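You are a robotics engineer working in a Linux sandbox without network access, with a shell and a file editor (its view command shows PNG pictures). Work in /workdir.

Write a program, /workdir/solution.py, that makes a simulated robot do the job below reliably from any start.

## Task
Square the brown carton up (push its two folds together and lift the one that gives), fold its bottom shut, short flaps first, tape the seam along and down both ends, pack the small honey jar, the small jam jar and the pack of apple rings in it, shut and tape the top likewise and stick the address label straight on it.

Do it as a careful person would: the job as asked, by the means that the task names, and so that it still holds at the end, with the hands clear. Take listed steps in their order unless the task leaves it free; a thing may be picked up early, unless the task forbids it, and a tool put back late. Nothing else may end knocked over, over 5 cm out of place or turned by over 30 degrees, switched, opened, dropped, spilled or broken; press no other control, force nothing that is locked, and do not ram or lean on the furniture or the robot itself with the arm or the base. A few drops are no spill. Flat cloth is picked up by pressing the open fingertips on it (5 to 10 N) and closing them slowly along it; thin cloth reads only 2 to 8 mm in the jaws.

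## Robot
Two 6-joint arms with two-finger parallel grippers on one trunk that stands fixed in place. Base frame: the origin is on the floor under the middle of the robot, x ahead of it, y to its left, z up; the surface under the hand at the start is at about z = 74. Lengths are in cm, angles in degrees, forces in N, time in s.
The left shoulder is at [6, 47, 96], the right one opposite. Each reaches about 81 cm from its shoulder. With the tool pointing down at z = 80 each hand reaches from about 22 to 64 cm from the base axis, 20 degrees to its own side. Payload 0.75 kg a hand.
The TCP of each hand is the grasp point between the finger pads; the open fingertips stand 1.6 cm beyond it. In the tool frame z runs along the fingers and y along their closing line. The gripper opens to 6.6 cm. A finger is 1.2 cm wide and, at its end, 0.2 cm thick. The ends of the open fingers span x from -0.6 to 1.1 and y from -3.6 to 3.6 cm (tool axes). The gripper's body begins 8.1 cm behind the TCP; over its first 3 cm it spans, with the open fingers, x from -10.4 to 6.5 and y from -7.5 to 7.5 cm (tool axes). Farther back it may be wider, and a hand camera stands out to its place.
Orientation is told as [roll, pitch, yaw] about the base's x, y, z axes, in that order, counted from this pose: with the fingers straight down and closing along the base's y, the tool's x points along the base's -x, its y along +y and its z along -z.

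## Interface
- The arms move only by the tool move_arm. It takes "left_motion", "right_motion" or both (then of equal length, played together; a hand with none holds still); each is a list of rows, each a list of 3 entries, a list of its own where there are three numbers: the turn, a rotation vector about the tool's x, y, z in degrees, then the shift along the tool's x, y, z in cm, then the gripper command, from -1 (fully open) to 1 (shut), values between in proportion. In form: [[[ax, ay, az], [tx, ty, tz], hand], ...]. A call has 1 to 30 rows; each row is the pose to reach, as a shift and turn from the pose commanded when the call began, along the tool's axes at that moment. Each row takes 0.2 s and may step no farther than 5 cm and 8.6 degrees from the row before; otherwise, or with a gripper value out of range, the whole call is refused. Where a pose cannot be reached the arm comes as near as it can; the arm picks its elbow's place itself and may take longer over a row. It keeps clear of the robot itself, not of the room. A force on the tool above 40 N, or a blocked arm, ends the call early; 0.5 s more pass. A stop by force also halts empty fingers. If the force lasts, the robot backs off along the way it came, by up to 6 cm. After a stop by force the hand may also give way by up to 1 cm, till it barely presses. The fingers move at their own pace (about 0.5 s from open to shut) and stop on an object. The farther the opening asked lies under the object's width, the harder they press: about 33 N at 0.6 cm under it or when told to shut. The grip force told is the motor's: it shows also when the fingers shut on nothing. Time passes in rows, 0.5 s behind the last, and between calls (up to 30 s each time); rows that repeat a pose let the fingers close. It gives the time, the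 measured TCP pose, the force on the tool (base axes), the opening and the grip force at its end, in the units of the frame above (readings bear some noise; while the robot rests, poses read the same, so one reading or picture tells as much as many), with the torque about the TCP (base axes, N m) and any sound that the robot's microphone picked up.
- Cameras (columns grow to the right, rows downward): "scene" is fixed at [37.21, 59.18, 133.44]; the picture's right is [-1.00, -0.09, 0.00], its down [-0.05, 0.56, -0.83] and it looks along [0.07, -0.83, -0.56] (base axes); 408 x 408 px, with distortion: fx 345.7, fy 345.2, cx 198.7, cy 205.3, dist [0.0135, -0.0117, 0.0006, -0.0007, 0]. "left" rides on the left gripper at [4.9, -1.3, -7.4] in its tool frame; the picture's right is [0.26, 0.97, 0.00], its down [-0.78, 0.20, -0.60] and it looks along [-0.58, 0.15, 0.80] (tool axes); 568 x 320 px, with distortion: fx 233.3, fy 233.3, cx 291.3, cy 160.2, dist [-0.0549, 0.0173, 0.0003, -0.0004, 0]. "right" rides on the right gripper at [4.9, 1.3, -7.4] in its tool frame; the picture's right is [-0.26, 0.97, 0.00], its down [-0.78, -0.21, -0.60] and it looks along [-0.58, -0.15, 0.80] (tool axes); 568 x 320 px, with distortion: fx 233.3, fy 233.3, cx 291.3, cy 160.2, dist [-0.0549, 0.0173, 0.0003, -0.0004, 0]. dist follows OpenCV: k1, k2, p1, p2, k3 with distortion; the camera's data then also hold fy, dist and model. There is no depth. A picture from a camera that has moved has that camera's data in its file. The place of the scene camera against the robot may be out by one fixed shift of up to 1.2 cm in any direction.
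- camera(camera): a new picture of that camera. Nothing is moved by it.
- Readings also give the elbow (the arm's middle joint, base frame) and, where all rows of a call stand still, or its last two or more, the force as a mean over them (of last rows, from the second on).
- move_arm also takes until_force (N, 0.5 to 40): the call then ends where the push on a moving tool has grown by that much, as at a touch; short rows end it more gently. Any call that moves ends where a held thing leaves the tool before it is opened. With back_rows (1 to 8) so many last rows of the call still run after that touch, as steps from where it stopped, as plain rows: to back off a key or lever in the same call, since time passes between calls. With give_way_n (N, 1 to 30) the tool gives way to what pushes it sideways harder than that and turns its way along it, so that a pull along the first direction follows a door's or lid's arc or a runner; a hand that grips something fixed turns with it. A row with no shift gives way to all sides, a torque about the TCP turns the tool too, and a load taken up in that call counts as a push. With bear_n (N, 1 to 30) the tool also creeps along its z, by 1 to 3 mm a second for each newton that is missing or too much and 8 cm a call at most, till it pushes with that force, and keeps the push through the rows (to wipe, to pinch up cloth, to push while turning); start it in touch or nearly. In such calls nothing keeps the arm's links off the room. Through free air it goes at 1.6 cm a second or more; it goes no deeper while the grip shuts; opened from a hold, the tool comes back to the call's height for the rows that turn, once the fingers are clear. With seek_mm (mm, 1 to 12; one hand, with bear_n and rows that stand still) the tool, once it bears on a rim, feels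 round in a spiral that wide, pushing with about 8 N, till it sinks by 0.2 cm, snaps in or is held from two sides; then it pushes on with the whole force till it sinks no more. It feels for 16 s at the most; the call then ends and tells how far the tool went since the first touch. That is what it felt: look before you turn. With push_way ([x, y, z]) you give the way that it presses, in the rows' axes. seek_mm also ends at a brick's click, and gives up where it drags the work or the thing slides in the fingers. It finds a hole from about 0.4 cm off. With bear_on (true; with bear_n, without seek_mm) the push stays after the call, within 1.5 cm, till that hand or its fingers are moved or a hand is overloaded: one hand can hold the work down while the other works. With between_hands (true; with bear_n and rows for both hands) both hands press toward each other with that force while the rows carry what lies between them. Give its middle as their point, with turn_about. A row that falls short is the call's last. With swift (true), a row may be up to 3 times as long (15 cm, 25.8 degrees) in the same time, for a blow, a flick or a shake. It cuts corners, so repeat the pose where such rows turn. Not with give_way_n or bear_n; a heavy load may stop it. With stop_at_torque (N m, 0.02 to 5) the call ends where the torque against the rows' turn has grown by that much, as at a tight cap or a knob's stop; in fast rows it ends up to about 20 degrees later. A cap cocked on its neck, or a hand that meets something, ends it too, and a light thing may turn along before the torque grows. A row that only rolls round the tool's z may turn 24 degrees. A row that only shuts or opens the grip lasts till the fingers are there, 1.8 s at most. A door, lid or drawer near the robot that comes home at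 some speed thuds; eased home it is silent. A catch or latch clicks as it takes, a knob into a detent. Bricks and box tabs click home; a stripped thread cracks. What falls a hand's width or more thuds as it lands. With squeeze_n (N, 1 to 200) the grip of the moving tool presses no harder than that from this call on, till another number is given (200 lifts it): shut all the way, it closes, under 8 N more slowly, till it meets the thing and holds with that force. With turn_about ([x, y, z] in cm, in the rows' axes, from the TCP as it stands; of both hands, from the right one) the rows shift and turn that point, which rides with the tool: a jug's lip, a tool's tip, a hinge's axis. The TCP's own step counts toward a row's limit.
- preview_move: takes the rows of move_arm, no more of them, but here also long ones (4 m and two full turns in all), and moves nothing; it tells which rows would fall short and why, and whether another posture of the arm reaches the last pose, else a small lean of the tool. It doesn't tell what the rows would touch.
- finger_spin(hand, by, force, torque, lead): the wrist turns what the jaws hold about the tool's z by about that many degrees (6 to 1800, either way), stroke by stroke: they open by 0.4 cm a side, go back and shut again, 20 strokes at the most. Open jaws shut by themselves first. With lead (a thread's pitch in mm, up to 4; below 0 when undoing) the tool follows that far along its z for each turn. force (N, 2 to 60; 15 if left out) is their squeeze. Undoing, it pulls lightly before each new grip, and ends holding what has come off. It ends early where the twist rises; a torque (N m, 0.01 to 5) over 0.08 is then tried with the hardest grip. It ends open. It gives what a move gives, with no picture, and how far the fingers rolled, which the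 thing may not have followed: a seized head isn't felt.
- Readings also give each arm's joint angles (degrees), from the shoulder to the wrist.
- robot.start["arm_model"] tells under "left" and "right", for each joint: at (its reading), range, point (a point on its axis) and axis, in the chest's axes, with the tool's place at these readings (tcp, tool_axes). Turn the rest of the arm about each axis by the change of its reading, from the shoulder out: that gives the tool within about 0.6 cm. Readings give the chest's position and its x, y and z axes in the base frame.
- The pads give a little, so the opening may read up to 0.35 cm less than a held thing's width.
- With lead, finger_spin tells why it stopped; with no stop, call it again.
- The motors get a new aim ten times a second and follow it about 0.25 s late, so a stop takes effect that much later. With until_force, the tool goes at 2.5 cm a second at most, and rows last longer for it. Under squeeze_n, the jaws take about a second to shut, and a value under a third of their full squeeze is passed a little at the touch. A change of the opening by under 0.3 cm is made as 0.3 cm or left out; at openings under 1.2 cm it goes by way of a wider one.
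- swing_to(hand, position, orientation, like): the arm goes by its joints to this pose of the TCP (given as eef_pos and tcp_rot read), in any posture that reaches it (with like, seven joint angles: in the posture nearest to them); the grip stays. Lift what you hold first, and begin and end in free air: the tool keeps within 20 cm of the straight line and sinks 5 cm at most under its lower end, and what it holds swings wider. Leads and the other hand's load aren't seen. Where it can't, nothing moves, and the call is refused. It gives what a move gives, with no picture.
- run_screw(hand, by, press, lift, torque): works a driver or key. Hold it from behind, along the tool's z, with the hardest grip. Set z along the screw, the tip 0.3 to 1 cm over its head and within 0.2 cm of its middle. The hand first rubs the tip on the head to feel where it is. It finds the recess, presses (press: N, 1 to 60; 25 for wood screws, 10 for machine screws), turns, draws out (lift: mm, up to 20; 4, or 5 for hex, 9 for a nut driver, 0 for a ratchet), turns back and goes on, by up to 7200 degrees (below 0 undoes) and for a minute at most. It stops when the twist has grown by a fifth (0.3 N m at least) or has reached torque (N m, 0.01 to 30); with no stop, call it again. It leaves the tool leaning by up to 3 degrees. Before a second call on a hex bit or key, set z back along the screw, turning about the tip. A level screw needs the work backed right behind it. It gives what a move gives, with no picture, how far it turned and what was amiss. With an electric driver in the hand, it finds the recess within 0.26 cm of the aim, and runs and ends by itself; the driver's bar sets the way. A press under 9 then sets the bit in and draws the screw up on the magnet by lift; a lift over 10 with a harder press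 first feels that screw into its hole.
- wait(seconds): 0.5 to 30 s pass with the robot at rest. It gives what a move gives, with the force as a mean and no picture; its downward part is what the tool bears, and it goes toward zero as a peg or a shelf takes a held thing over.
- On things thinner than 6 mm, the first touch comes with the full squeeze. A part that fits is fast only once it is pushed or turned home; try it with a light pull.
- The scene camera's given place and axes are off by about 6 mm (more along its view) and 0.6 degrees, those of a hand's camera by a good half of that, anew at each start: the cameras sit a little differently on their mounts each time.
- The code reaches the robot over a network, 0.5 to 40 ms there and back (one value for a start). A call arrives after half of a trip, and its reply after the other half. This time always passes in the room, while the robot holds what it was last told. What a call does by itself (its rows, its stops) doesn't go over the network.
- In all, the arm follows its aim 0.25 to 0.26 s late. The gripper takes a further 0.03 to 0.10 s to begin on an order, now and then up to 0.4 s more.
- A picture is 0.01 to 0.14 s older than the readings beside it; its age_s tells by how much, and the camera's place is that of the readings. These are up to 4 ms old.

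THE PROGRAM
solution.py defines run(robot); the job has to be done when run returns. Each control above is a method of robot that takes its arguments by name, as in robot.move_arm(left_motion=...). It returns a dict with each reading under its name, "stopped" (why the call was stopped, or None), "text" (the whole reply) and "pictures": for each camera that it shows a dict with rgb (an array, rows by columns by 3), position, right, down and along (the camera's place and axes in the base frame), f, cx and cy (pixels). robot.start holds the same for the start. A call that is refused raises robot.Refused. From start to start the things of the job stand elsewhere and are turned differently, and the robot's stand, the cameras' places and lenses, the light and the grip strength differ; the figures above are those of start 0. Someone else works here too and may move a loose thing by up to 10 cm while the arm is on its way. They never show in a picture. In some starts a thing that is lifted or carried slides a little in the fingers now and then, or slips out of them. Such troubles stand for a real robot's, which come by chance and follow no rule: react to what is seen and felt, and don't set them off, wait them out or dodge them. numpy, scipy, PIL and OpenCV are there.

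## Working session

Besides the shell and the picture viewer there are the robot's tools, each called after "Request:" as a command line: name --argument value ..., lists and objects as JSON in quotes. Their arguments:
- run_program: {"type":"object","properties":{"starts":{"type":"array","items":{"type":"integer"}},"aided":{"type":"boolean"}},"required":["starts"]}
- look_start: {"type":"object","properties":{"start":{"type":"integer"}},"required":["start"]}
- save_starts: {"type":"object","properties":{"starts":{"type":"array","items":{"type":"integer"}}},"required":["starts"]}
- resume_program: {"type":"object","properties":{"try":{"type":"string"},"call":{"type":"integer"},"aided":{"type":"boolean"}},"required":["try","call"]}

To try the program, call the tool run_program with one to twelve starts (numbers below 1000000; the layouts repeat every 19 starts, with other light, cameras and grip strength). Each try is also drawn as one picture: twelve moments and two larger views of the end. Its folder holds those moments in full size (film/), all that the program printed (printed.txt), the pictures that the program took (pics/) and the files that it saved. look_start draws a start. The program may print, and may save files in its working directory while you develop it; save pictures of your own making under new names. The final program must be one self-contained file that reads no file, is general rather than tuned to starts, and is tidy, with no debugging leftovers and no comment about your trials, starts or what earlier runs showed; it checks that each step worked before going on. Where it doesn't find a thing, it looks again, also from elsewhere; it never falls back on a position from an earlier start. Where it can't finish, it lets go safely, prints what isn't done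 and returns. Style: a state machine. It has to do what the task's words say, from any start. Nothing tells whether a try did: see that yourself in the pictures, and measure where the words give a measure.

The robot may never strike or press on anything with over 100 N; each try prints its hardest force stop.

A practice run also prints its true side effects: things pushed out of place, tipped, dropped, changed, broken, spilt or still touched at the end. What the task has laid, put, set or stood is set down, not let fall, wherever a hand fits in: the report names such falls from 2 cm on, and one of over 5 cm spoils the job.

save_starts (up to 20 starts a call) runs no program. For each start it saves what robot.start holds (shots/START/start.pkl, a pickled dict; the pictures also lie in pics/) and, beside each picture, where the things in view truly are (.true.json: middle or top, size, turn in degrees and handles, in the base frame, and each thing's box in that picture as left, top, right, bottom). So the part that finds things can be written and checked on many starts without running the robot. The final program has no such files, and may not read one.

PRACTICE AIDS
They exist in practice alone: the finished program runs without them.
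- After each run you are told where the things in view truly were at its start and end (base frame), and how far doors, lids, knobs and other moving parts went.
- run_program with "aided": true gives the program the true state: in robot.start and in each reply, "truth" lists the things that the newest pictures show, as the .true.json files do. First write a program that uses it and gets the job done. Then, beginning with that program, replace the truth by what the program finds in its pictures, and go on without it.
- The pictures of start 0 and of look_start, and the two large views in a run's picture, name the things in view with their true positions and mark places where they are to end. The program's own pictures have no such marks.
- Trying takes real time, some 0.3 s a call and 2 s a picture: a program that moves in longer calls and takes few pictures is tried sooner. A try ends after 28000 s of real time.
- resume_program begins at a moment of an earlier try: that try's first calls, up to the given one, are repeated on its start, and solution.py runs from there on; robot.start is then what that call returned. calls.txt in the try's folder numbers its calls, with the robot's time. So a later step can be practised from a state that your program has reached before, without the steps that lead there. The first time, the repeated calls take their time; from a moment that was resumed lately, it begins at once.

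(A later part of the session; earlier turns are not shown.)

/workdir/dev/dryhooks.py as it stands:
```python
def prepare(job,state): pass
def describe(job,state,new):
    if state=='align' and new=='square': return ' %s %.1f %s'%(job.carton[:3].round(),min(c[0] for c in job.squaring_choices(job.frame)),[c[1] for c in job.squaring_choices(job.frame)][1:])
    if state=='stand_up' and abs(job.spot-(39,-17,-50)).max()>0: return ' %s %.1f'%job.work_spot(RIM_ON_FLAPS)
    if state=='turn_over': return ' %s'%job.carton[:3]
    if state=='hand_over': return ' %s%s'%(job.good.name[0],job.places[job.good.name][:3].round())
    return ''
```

```bash
cd /workdir && cat dev/src/c_vision.py; sed -n 60,149p dev/src/a_geometry.py | grep -n "^def \|^[A-Z]"
```

```text
# ---------------------------------------------------------------- vision

def ramp(value, zero, one):
    return np.clip((value - zero) / (one - zero), 0, 1)


def camera_pose(data):
    left, _, right = np.linalg.svd(np.column_stack([data["right"], data["down"], data["along"]]))
    return pose(data["position"], left @ right)


class Picture:
    """An undistorted picture, with a map for each of the colours that the things have."""

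    def __init__(self, eye, data, white=None):
        self.eye = eye
        self.K = np.array([[data["f"], 0, data["cx"]], [0, data.get("fy", data["f"]), data["cy"]], [0, 0, 1]])
        rgb = np.asarray(data["rgb"], np.float32)
        self.size = rgb.shape[1::-1]
        lens = np.asarray(data.get("dist", np.zeros(5)), float)
        u, v = cv2.initUndistortRectifyMap(self.K, lens, None, self.K, self.size, cv2.CV_32FC1)
        self.rgb = cv2.GaussianBlur(cv2.remap(rgb, u, v, cv2.INTER_LINEAR, borderMode=cv2.BORDER_REPLICATE), (0, 0), 0.7)
        self.told = self.pose = camera_pose(data)
        self.reading = None
        self.white = self.table_colour(white)
        self.maps = self.colour_maps()

    def table_colour(self, known):
        """The pale table gives the white balance; without enough of it in view only the exposure is renewed."""
        pixels, seen = self.project(grid(np.arange(30, 62), np.arange(-50, 40), [TABLE]))
        found = self.sample(self.rgb, pixels[seen][None])[0] if seen.any() else np.zeros((0, 3))
        if known is None:
            found = found[found.max(1) < 252]
            return np.median(found[found.min(1) >= 0.85 * np.percentile(found.min(1), 85)], axis=0)
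        tint = known / known.mean()
        found = found / tint
        pale = found.mean(1)[(np.ptp(found, axis=1) < 0.12 * found.mean(1)) & (found.mean(1) > 70)]
        return tint * (np.percentile(pale, 65) if len(pale) > 40 else np.percentile(self.rgb, 95))

    def colour_maps(self):
        light = np.log(self.rgb / self.white + 0.02)
        red, yellow = light[..., 0] - light[..., 1], light[..., 1] - light[..., 2]
        level = np.exp(light).max(2)
        vivid = np.hypot(red, yellow)
        hue = np.degrees(np.arctan2(yellow, red))
        lit = ramp(level, 0.10, 0.18)
        dark = np.maximum(1 - lit, ramp(level, 0.50, 0.40) * ramp(vivid, 0.24, 0.16))
        warm = lit * ramp(hue, 20, 32) * ramp(hue, 82, 72)
        maps = {
            "dark": dark,
            "slate": ramp(level, 0.68, 0.55) * np.maximum(dark, ramp(yellow, 0.08, 0.0) * ramp(vivid, 0.4, 0.3)),
            "card": warm * ramp(vivid, 0.17, 0.32),
            "orange": warm * ramp(vivid, 0.40, 0.60),
            "red": lit * ramp(red, 0.30, 0.50) * ramp(hue, 30, 18),
            "yellow": lit * ramp(yellow, 0.45, 0.70) * ramp(hue, 62, 70) * ramp(hue, 100, 92),
            "green": lit * ramp(red, -0.08, -0.20) * ramp(yellow, 0.10, 0.30),
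            "blue": lit * ramp(red, -0.10, -0.25) * ramp(yellow, -0.10, -0.22),
            "cream": ramp(level, 0.45, 0.6) * ramp(yellow, 0.08, 0.15) * ramp(yellow, 0.5, 0.4) * ramp(red, 0.10, 0.05),
            "pale": ramp(level, 0.40, 0.55) * ramp(vivid, 0.28, 0.16),
        }
        maps["paper"] = maps["pale"]
        return {name: (values * 255).astype(np.uint8) for name, values in maps.items()}

    def share(self, colour, pixels):
        """How much the picture has of a colour at some pixels, from 0 to 1."""
        return self.sample(self.maps[colour], pixels) / 255

    def project(self, points, camera=None):
        """Pixels of the points, and which of them lie in the picture."""
        local = apply(inverse(self.pose if camera is None else camera), points)
        pixels = local[..., :2] / np.maximum(local[..., 2:], 0.1) * self.K[[0, 1], [0, 1]] + self.K[:2, 2]
        return pixels, (local[..., 2] > 1) & (pixels > 3).all(-1) & (pixels < vec(*self.size) - 4).all(-1)

    def rays(self, pixels):
        flat = (pixels - self.K[:2, 2]) / self.K[[0, 1], [0, 1]]
        return np.column_stack([flat, np.ones(len(flat))]) @ self.pose[:3, :3].T

    @staticmethod
    def sample(image, pixels):
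        pixels = np.clip(pixels, -9, 9999).astype(np.float32)
        return cv2.remap(image, pixels[..., 0], pixels[..., 1], cv2.INTER_LINEAR, borderMode=cv2.BORDER_REPLICATE)


class Prism:
    """A convex part of a thing: an outline drawn out along z, with sample points on its edges."""

    def __init__(self, outline, low, high, colour, spacing=0.6):
        self.colour = colour
        outline = np.asarray(outline, float)
        lower, upper = [np.column_stack([outline, np.full(len(outline), z)]) for z in (low, high)]
        sides = np.cross(np.roll(lower, -1, 0) - lower, Z)
        self.normals = np.vstack([sides / np.linalg.norm(sides, axis=1)[:, None], Z, -Z])
        self.offsets = np.r_[(self.normals[:-2] * lower).sum(1), high, -low]
        points, tangents = [], []
        for a, b in zip(np.vstack([lower, upper, lower]), np.vstack([np.roll(lower, -1, 0), np.roll(upper, -1, 0), upper])):
            count = round(np.linalg.norm(b - a) / spacing + 0.1 * (len(outline) > 4))
            if count > 1 or len(outline) > 4:
                count = max(count, 1)
                points += [a + (b - a) * (i + 0.5) / count for i in range(count)]
                tangents += [unit(b - a)] * count
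        self.points, self.tangents = np.array(points), np.array(tangents)

    def depth(self, place, origin, rays):
        """How far along each ray the part begins; infinite where the ray misses it."""
        normals = self.normals @ place[:3, :3].T
        room = self.offsets + normals @ (place[:3, 3] - origin)
        slope = rays @ normals.T
        with np.errstate(divide="ignore", invalid="ignore"):
            reach = room / slope
        enter = np.where(slope < 0, reach, 0).max(1)
        leave = np.where(slope > 0, reach, np.inf).min(1)
        return np.where(enter < leave, enter, np.inf)


def block(xs, ys, zs, colour, spacing=0.6):
    return Prism([(xs[0], ys[0]), (xs[1], ys[0]), (xs[1], ys[1]), (xs[0], ys[1])], *zs, colour, spacing)


def drum(x, y, radius, zs, colour):
    return Prism([(x + radius * cos(a), y + radius * sin(a)) for a in range(0, 360, 12)], *zs, colour)


def outline_points(picture, parts, places):
    """The edge samples at which this picture should show one colour of the thing ending.

    Returns for each its part, its place on that part, its pixel, the outward normal and the pixels per cm there.
    """
    owner = np.concatenate([np.full(len(part.points), i) for i, part in enumerate(parts)])
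    local = np.vstack([part.points for part in parts])
    world = np.vstack([apply(M, part.points) for part, M in zip(parts, places)])
    along = np.vstack([part.tangents @ M[:3, :3].T for part, M in zip(parts, places)])
    pixels, seen = picture.project(world)
    way = picture.project(world + 0.05 * along)[0] - pixels
    length = np.linalg.norm(way, axis=1)
    own = apply(inverse(picture.pose), world)[:, 2]
    seen &= length > 0.2 * 0.05 * picture.K[0, 0] / np.maximum(own, 1)
    owner, local, pixels, own = owner[seen], local[seen], pixels[seen], own[seen]
    normal = (way[seen] / length[seen, None]) @ vec([0, 1], [-1, 0])
    colours = np.array([part.colour for part in parts] + [""])

    def front(offset):
        rays = picture.rays(pixels + offset)
        depths = np.array([part.depth(M, picture.pose[:3, 3], rays) for part, M in zip(parts, places)])
        return np.where(np.isfinite(depths.min(0)), depths.argmin(0), -1), depths.min(0)

    (a, depth_a), (b, depth_b) = front(-0.3 * normal), front(0.3 * normal)
    flip = (b == owner) & (a != owner)
    normal[flip] *= -1
    inner, outer = np.where(flip, b, a), np.where(flip, a, b)
    keep = (inner == owner) & (colours[outer] != colours[inner]) & (np.minimum(depth_a, depth_b) > own - 1.2)
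    keep &= (colours[owner] != "hidden") & (colours[outer] != "hidden")
    return owner[keep], local[keep], pixels[keep], normal[keep], picture.K[0, 0] / own[keep]


def match_edges(picture, colour, pixels, normals, reach):
    """Along each normal: where the colour ends, how clearly it does, and whether that spot is open to view."""
    steps = np.arange(-reach - 4, reach + 4.1, 0.5)
    lines = pixels[:, None] + normals[:, None] * steps[:, None]
    rgb = np.log(picture.sample(picture.rgb, lines) + 20)
    change = np.zeros(lines.shape[:2])
    change[:, 1:-1] = np.linalg.norm(rgb[:, 2:] - rgb[:, :-2], axis=2)
    dark = picture.share("dark", lines)
    outside = (lines < 1).any(2) | (lines > vec(*picture.size) - 2).any(2)

    def side(values, way):
        return np.mean([np.roll(values, -way * k, 1) for k in (3, 4, 5, 6)], axis=0)

    own = picture.share(colour, lines)
    score = (side(own, -1) - side(own, 1)) * (0.7 + 0.3 * np.minimum(change / 0.08, 1))
    if colour in ("pale", "paper", "cream"):
        light = np.maximum(picture.share("pale", lines), own)
        score = np.maximum(score, side(light, -1) * np.minimum(change / 0.08, 0.8))
    blocked = outside * 1.0 if colour in ("paper", "slate") else np.maximum(dark, outside)
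    free = 1 - np.maximum(side(blocked, 1), side(blocked, -1))
    score = score * free * (abs(steps) <= reach)
    best = (score * (1 - 0.3 * (steps / reach) ** 2)).argmax(1)
    rows = np.arange(len(best))[:, None]
    near = np.clip(best[:, None] + np.arange(-3, 4), 0, len(steps) - 1)
    weight = np.maximum(change[rows, near] - 0.6 * change[rows, near].max(1, keepdims=True), 1e-9)
    offset = (weight * steps[near]).sum(1) / weight.sum(1)
    return offset, np.minimum(score[rows[:, 0], best], 1), free[:, len(steps) // 2] > 0.7


def find_edges(picture, parts, places, reach):
    owner, local, pixels, normals, scale = outline_points(picture, parts, places)
    offset, clarity, open_view = np.zeros(len(owner)), np.zeros(len(owner)), np.zeros(len(owner), bool)
    for colour in {parts[i].colour for i in owner}:
        chosen = np.array([parts[i].colour == colour for i in owner])
        offset[chosen], clarity[chosen], open_view[chosen] = match_edges(picture, colour, pixels[chosen], normals[chosen], reach)
    return dict(owner=owner, local=local, normals=normals, target=pixels + normals * offset[:, None],
                offset=offset, clarity=clarity, open_view=open_view, found=(clarity > 0.3) & (abs(offset) < np.maximum(2, 0.2 * scale)))


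def fit(parts, model, start, spread, pictures, cameras=None, reaches=(14, 9, 6, 4, 3, 3)):
    """Bring a model's outline onto the pictures.

    model(x) gives the parts' poses and cameras(x) those of the pictures; start and spread are the prior
    for x. Returns x, its uncertainty and, for each picture, how many of the outline's samples were found
    and how many were open to view.
    """
    x, prior = np.array(start, float), np.diag(1 / np.square(spread))
    cameras = cameras or (lambda x: [picture.pose for picture in pictures])

    def misses(x, edges):
        places, out = np.array(model(x)), []
        for picture, camera, e in zip(pictures, cameras(x), edges):
            M = places[e["owner"]]
            world = np.einsum("nij,nj->ni", M[:, :3, :3], e["local"]) + M[:, :3, 3]
            out.append(((picture.project(world, camera)[0] - e["target"]) * e["normals"]).sum(1))
        return np.concatenate(out)

    def look(reach):
        for picture, camera in zip(pictures, cameras(x)):
            picture.pose = camera
        return [find_edges(picture, parts, model(x), reach) for picture in pictures]

    for reach in reaches:
        edges = look(reach)
        trust = ramp(np.concatenate([e["clarity"] for e in edges]), 0.25, 0.6)
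        miss = misses(x, edges)
        slopes = np.column_stack([(misses(x + 0.01 * d, edges) - miss) / 0.01 for d in np.eye(len(x))])
        step = np.zeros(len(x))
        for scale in np.maximum(vec(1, 0.6, 0.35, 0.25) * reach, 0.8):
            weight = trust / (1 + ((miss + slopes @ step) / scale) ** 2) ** 2 / max(2.0, reach / 2) ** 2
            information = slopes.T @ (slopes * weight[:, None]) + prior
            step = -np.linalg.solve(information, slopes.T @ (weight * miss) + prior @ (x - start))
        x += step
    support = [(e["found"].sum(), e["open_view"].sum()) for e in look(reaches[-1])]
    return x, np.sqrt(np.diag(np.linalg.inv(information))), np.array(support)


def likeness(picture, parts, places, shifts):
    """How well the picture's colours suit a thing, from -1 to 1, for each of some small shifts of it."""
    corners = np.vstack([apply(M, part.points) for part, M in zip(parts, places)])
    pixels, seen = picture.project(corners)
    own = apply(inverse(picture.pose), corners)[:, 2]
    if seen.mean() < 0.2 or own.min() < 3:
        return np.zeros(len(shifts))
    low, high = pixels.min(0), pixels.max(0)
    columns, rows = np.linspace(low - (high - low) * 0.12, high + (high - low) * 0.12, 22).T
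    rays = picture.rays(grid(columns, rows, [0])[:, :2])
    depths = np.array([part.depth(M, picture.pose[:3, 3], rays) for part, M in zip(parts, places)])
    hit = np.isfinite(depths.min(0))
    colours = np.where(hit, np.array([part.colour for part in parts])[depths.argmin(0)], "")
    points = picture.pose[:3, 3] + rays * np.where(hit, depths.min(0), own.mean())[:, None]
    pixels, seen = picture.project(points + shifts[:, None])
    dark, scores, weights = picture.share("dark", pixels), [], []
    for colour in set(colours) - {"", "hidden"}:
        inside = colours == colour
        ring = (cv2.dilate(inside.reshape(22, 22).astype(np.uint8), np.ones((5, 5))).ravel() > 0) & ~hit
        value = picture.share(colour, pixels) * seen
        against = np.maximum(1 - value - dark, 0) * seen
        scores.append((value - 0.3 * against)[:, inside].mean(1) - (value[:, ring].mean(1) if ring.any() else 0))
        weights.append(np.sqrt(inside.sum()))
    return np.average(scores, axis=0, weights=weights) if scores else np.zeros(len(shifts))


def search(parts, model, zone, yaws, pictures, count=3):
    """The few unlike places (x, y, yaw) in a zone of the table at which the pictures best show a thing."""
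    shifts = grid(np.arange(-4.5, 5, 1.5), np.arange(-4.5, 5, 1.5), [0])
    tiles = grid(*(np.arange(low + 5, high + 4, 10.5) for low, high in zone), yaws)
    scores = [sum(likeness(picture, parts, model(tile), shifts) for picture in pictures) for tile in tiles]
    scores, places, found = np.ravel(scores), (tiles[:, None] + shifts).reshape(-1, 3), []
    while len(found) < count and scores.max() > -99:
        found.append(places[scores.argmax()])
        scores[(np.linalg.norm(places[:, :2] - found[-1][:2], axis=1) < 4) & (abs(wrap(places[:, 2] - found[-1][2])) < 25)] = -99
    return found


class Eyes:
    """Takes pictures, and knows what the joints' readings and the cameras' told places are off by."""

    JOINTS, BASE, MOUNT = (0.8, 0.7, 0.7, 3, 1.8, 3), (0.8, 0.8, 0.3, 0.4, 0.4, 0.01), (0.3, 0.3, 0.8, 0.4, 0.4, 0.4)
    SPREAD = vec(JOINTS, BASE, MOUNT, JOINTS, BASE, MOUNT, (1.2, 1.2, 1.8, 0.9, 0.9, 0.9))

    def __init__(self, rig):
        self.rig, self.arms = rig, rig.arms
        self.errors = np.zeros(self.SPREAD.shape)
        self.white = {}
        self.chance = np.random.default_rng(0)
        self.mount = {hand: inverse(rig.arms[hand].told) @ camera_pose(rig.robot.start["pictures"][hand]) for hand in HANDS}

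    def take(self, eye):
        if eye in self.arms:
            self.rig.wait(0.5)
        picture = Picture(eye, self.rig.robot.camera(camera=eye)["pictures"][eye], self.white.get(eye))
        self.white.setdefault(eye, picture.white)
        if eye in self.arms:
            picture.reading = self.arms[eye].refined(picture.told @ inverse(self.mount[eye]), self.arms[eye].reading)
            picture.mount = inverse(self.arms[eye].as_told(picture.reading)) @ picture.told
        picture.pose = self.camera(picture, self.errors)
        return picture

    def camera(self, picture, errors):
        if picture.eye == "scene":
            return picture.told @ twist(errors[6])
        arm = self.arms[picture.eye]
        joints, base, mount = errors[3 * HANDS.index(picture.eye):][:3]
        return arm.chain(picture.reading + joints, pose(arm.shoulder) @ twist(base))[0] @ picture.mount @ twist(mount)

    def calibrate(self, parts, model, place, pictures):
        """Find the errors from pictures of one thing. Returns its place and the pictures' support."""
        x, _, support = fit(parts, lambda x: model(x[:3]), np.r_[place, 0 * self.SPREAD.ravel()], np.r_[3, 3, 5, self.SPREAD.ravel()],
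                            pictures, lambda x: [self.camera(picture, x[3:].reshape(-1, 6)) for picture in pictures],
                            (30, 24, 18, 12, 8, 5, 4, 3, 3))
        self.errors = x[3:].reshape(-1, 6)
        for i, arm in enumerate(self.arms.values()):
            arm.offset, arm.base = self.errors[3 * i], pose(arm.shoulder) @ twist(self.errors[3 * i + 1])
            arm.goal = arm.tool
        return x[:3], support

    def viewpoint(self, hand, target, offset, roll):
        """The tool pose whose camera sees the target above the fingertips, from the target plus the offset."""
        camera = pose(target + offset, aim(-offset, rz(roll) @ X) @ rx(-18))
        return camera @ inverse(self.mount[hand])




5:def from_rotvec(v):
9:def to_rotvec(R):
13:def pose(p=(0, 0, 0), R=None):
21:def planar(x, y, yaw, z=TABLE):
25:def twist(v):
30:def inverse(M):
34:def apply(M, points):
38:def shifted(M, d):
42:def backed(M, d):
47:def about(point, axis, angle):
52:def blend(A, B, s):
57:def distance(A, B):
63:def aim(z, x):
70:def grid(xs, ys, zs):
74:def best_of(candidates, cost, rooms, enough):
```

```bash
cd /workdir && ls && cat dev/dryall.sh && wc -l solution.py dev/src/*.py
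```

```text
dev
pics
runs
shots
solution.py
start0
view
cd /workdir; python3 dev/dry2.py 0,1,2,3,4,5,6,7,8,9 "$@" > /tmp/o1 & python3 dev/dry2.py 10,11,12,13,14,15,16,17,18 "$@" > /tmp/o2; wait; cat /tmp/o1 /tmp/o2 | sed -e 's/\. \+/ /g' -e 's/\[ \+/[/g' -e 's/\.\]/]/g'
  2170 solution.py
   149 dev/src/a_geometry.py
   338 dev/src/b_robot.py
   319 dev/src/c_vision.py
   112 dev/src/d_things.py
   137 dev/src/e_poses.py
   312 dev/src/f_bench.py
   799 dev/src/g_job.py
  4336 total
```

```bash
cd /workdir && cat dev/dry2.py
```

```text
"""dry2.py LAYOUTS [stop=STATE] [v=1]: kinematic dry run with perfect perception; prints least room/margins per state"""
exec(open('/workdir/dev/vlib.py').read())
import traceback
LAY=pickle.load(open('/workdir/dev/layouts.pkl','rb')); O=dict(a.split('=') for a in sys.argv[2:])
ST0=pickle.load(open('/workdir/shots/0/start.pkl','rb'))
Arm.STIFFNESS=Arm.STIFFNESS*1e6
class Fake:
    class Refused(Exception): pass
    def __init__(s):
        s.start=ST0; s.st={k:v for k,v in ST0.items() if k!='pictures'}; s.k={h:Arm(h,ST0) for h in HANDS}; s.q={h:a.q for h,a in s.k.items()}; s.cmd={h:a.told for h,a in s.k.items()}; s.n=0; s.reset(); s.job=None
    def reset(s): s.worst={}
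    def note(s,k,v):
        if v<s.worst.get(k,(99,))[0]:
            fr=sys._getframe(1); w=''
            while fr:
                if fr.f_code.co_name==s.state: w=fr.f_lineno
                fr=fr.f_back
            s.worst[k]=v,w
    def rep(s): s.n+=1; return dict(s.st,text='',stopped=None)
    def put(s,h,q):
        a=s.k[h]; s.q[h]=q; M=a.forward(q); s.st[h+'_eef_pos']=M[:3,3]; s.st[h+'_tcp_rot']=Rotation.from_matrix(M[:3,:3]@DOWN).as_euler('xyz',degrees=True); s.st[h+'_joint angles']=np.insert(q*a.signs,2,0)
        s.note('lim'+h[0],a.margin(q)); s.note('q5'+h[0],abs(q[4]))
        if s.job.places: s.note('room'+h[0],clearance(a.body(q,s.job.arms[h].jaws),s.job.solids(s.without())))
        o=HANDS[h=='left']; P,Q=a.body(q)[::2],s.k[o].body(s.q[o])[::2]; s.note('hands',np.linalg.norm(P[:,None]-Q,axis=2).min())
    def without(s): return {'take_gun':[GUN],'tape':[GUN],'return_gun':[GUN],'hand_over':GOODS,'put_in':GOODS,'take_label':[FEEDER]}.get(s.state,())
    def move_arm(s,left_motion=None,right_motion=None,**k):
        ms={h:m for h,m in(('left',left_motion),('right',right_motion)) if m}; C=dict(s.cmd)
        for i in range(len(next(iter(ms.values())))):
            for h,m in ms.items():
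                s.cmd[h]=M=C[h]@pose(m[i][1],from_rotvec(m[i][0])); q=s.k[h].solve(M,s.q[h])
                if q[2]<14: s.note('unreach'+h[0],-1); continue
                s.note('jump'+h[0],40-abs(q-s.q[h]).max()); s.put(h,q-Arm.SAG); s.st[h+'_finger_gap']=3.3*(1-m[i][2])
        return s.rep()
    def swing_to(s,hand,position,orientation,like):
        s.cmd[hand]=M=pose(position,Rotation.from_euler('xyz',orientation,degrees=True).as_matrix()@DOWN); q0=s.q[hand]; q=s.k[hand].solve(M,np.delete(like,2)*s.k[hand].signs)
        for x in np.linspace(q0,q,6)[1:]:
            w=s.worst.get('q5'+hand[0]); s.put(hand,x); s.worst.pop('q5'+hand[0],0)
            if w: s.worst['q5'+hand[0]]=w
        return s.rep()
    def wait(s,seconds): return s.rep()
class Dry(Job):
    def look(s): return []
    def find_carton(s): s.carton=np.array(s.carton,float); s.before=s.carton.copy()
    def tape_seen(s): return np.ones(14)
    def see_label(s): return np.eye(4)
    def check_label(s): s.labelled=True; return "assess"
    def step(s,state): s.visits[state]+=1; assert s.visits[state]<60; return getattr(s,state)()
    def close_look(s,thing,hand): return np.eye(4)
    def check_grip(s,*a): pass
    def miss(s,hand): return np.zeros(3)
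    def find_things(s,*a): pass
    def see_gun(s): pass
    def confirm_carton(s,*a): pass
    def gone(s,t): return False
    def shot(s): pass
exec(open('/workdir/dev/dryhooks.py').read())
_reach=Arm.reach
def reach(s,M,near):
    q=_reach(s,M,near); f.note('eas'+s.hand[0],-distance(s.forward(q),M)[1]); return q
Arm.reach=reach
for st in (range(19) if sys.argv[1]=='all' else map(int,sys.argv[1].split(','))):
    f=Fake(); job=f.job=Dry(f); f.state='park'; job.choose_perches(Picture('scene',ST0['pictures']['scene'])); job.park(*HANDS)
    job.places={k:np.array(v) for k,v in LAY[st]['places'].items()}; job.carton=np.r_[LAY[st]['flat'],2]; job.gun_home=job.places[GUN.name]; job.eyes.take=lambda eye:None; state='assess'; t0=time.time(); out=[]
    if 'goto' in O: state=O['goto']; prepare(job,state)
    try:
        while state not in('done',O.get('stop')):
            f.state=state; f.reset(); t1=time.time(); new=job.step(state)
            bad=['%s %.1f@%s'%(k,*v) for k,v in f.worst.items() if v[0]<{'eas':-4,'lim':-1,'q5':10,'roo':-0.1,'han':.8,'jum':15,'unr':0}[k[:3] if k[:2]!='q5' else 'q5']]
            info=describe(job,state,new)
            if bad or info or 'v' in O: out.append('%s%s%s%s'%(state,info,' [%s]'%', '.join(bad) if bad else '',' %.0fs'%(time.time()-t1) if time.time()-t1>8 else ''))
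            state=new
    except Exception as e: out.append('FAIL %s %r %s'%(state,e,[x.lineno for x in traceback.extract_tb(e.__traceback__)][2:]))
    print(st,' | '.join(out),'n=%d'%f.n,flush=True)
```

```bash
cd /workdir && cat dev/dryhooks.py && time bash dev/dryall.sh
```

```text
def prepare(job,state): pass
def describe(job,state,new):
    if state=='align' and new=='square': return ' %s %.1f %s'%(job.carton[:3].round(),min(c[0] for c in job.squaring_choices(job.frame)),[c[1] for c in job.squaring_choices(job.frame)][1:])
    if state=='stand_up' and abs(job.spot-(39,-17,-50)).max()>0: return ' %s %.1f'%job.work_spot(RIM_ON_FLAPS)
    if state=='turn_over': return ' %s'%job.carton[:3]
    if state=='hand_over': return ' %s%s'%(job.good.name[0],job.places[job.good.name][:3].round())
    return ''
0 align [51 -18 -72] 1.9 [20, 4] | FAIL tape Trouble('no tape is heard to unwind') [1848] n=116
1 align [42 -20 -48] 1.6 [15, 8] | FAIL tape Trouble('no tape is heard to unwind') [1848] n=116
2 align [44 -24 -48] 1.8 [25, 4] | FAIL tape Trouble('no tape is heard to unwind') [1848] n=116
3 align [50 -12 -66] 1.3 [15, 12] | FAIL tape Trouble('no tape is heard to unwind') [1848] n=118
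4 clear_gun [roomr -1.1@1603] | align [42 -20 -48] 1.6 [20, 8] | stand_up [39 -16 -50] 2.0 | FAIL tape Trouble('no tape is heard to unwind') [1848] n=127
5 align [44 -24 -48] 1.8 [25, 4] | FAIL tape Trouble('no tape is heard to unwind') [1848] n=116
6 align [50 -14 -72] 1.8 [15, 8] | FAIL tape Trouble('no tape is heard to unwind') [1848] n=117
7 align [42 -23 -48] 1.8 [20, 4] | FAIL tape Trouble('no tape is heard to unwind') [1848] n=116
8 align [44 -17 -48] 1.3 [15, 12] | FAIL tape Trouble('no tape is heard to unwind') [1848] n=118
9 align [42 -26 -48] 1.4 [25, 4] | FAIL tape Trouble('no tape is heard to unwind') [1848] n=116
10 clear_gun [easr -10.8@1604, roomr -1.1@1601] | align [51 -17 -72] 1.9 [20, 4] | FAIL tape Trouble('no tape is heard to unwind') [1848] n=125
11 clear_gun [roomr -1.2@1603] | align [46 -11 -90] 1.8 [20, 8] | FAIL tape Trouble('no tape is heard to unwind') [1848] n=126
12 align [44 -23 -48] 1.7 [20, 4] | FAIL tape Trouble('no tape is heard to unwind') [1848] n=116
13 clear_gun [roomr -1.2@1601] | align [50 -18 -72] 1.9 [20, 4] | FAIL tape Trouble('no tape is heard to unwind') [1848] n=125
14 align [42 -18 -48] 1.4 [20, 4] | FAIL tape Trouble('no tape is heard to unwind') [1848] n=116
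15 align [44 -14 -48] 1.1 [20, 0] | FAIL tape Trouble('no tape is heard to unwind') [1848] n=118
16 clear_gun [roomr -1.2@1601] | align [42 -28 -48] 0.9 [25, 4] | stand_up [38 -20 -46] 2.0 | FAIL tape Trouble('no tape is heard to unwind') [1848] n=128
17 align [44 -24 -48] 1.8 [25, 4] | FAIL tape Trouble('no tape is heard to unwind') [1848] n=116
18 align [51 -12 -72] 1.4 [20, 8] | FAIL tape Trouble('no tape is heard to unwind') [1848] n=117
real	0m43.648s
user	1m17.279s
sys	0m0.224s
```

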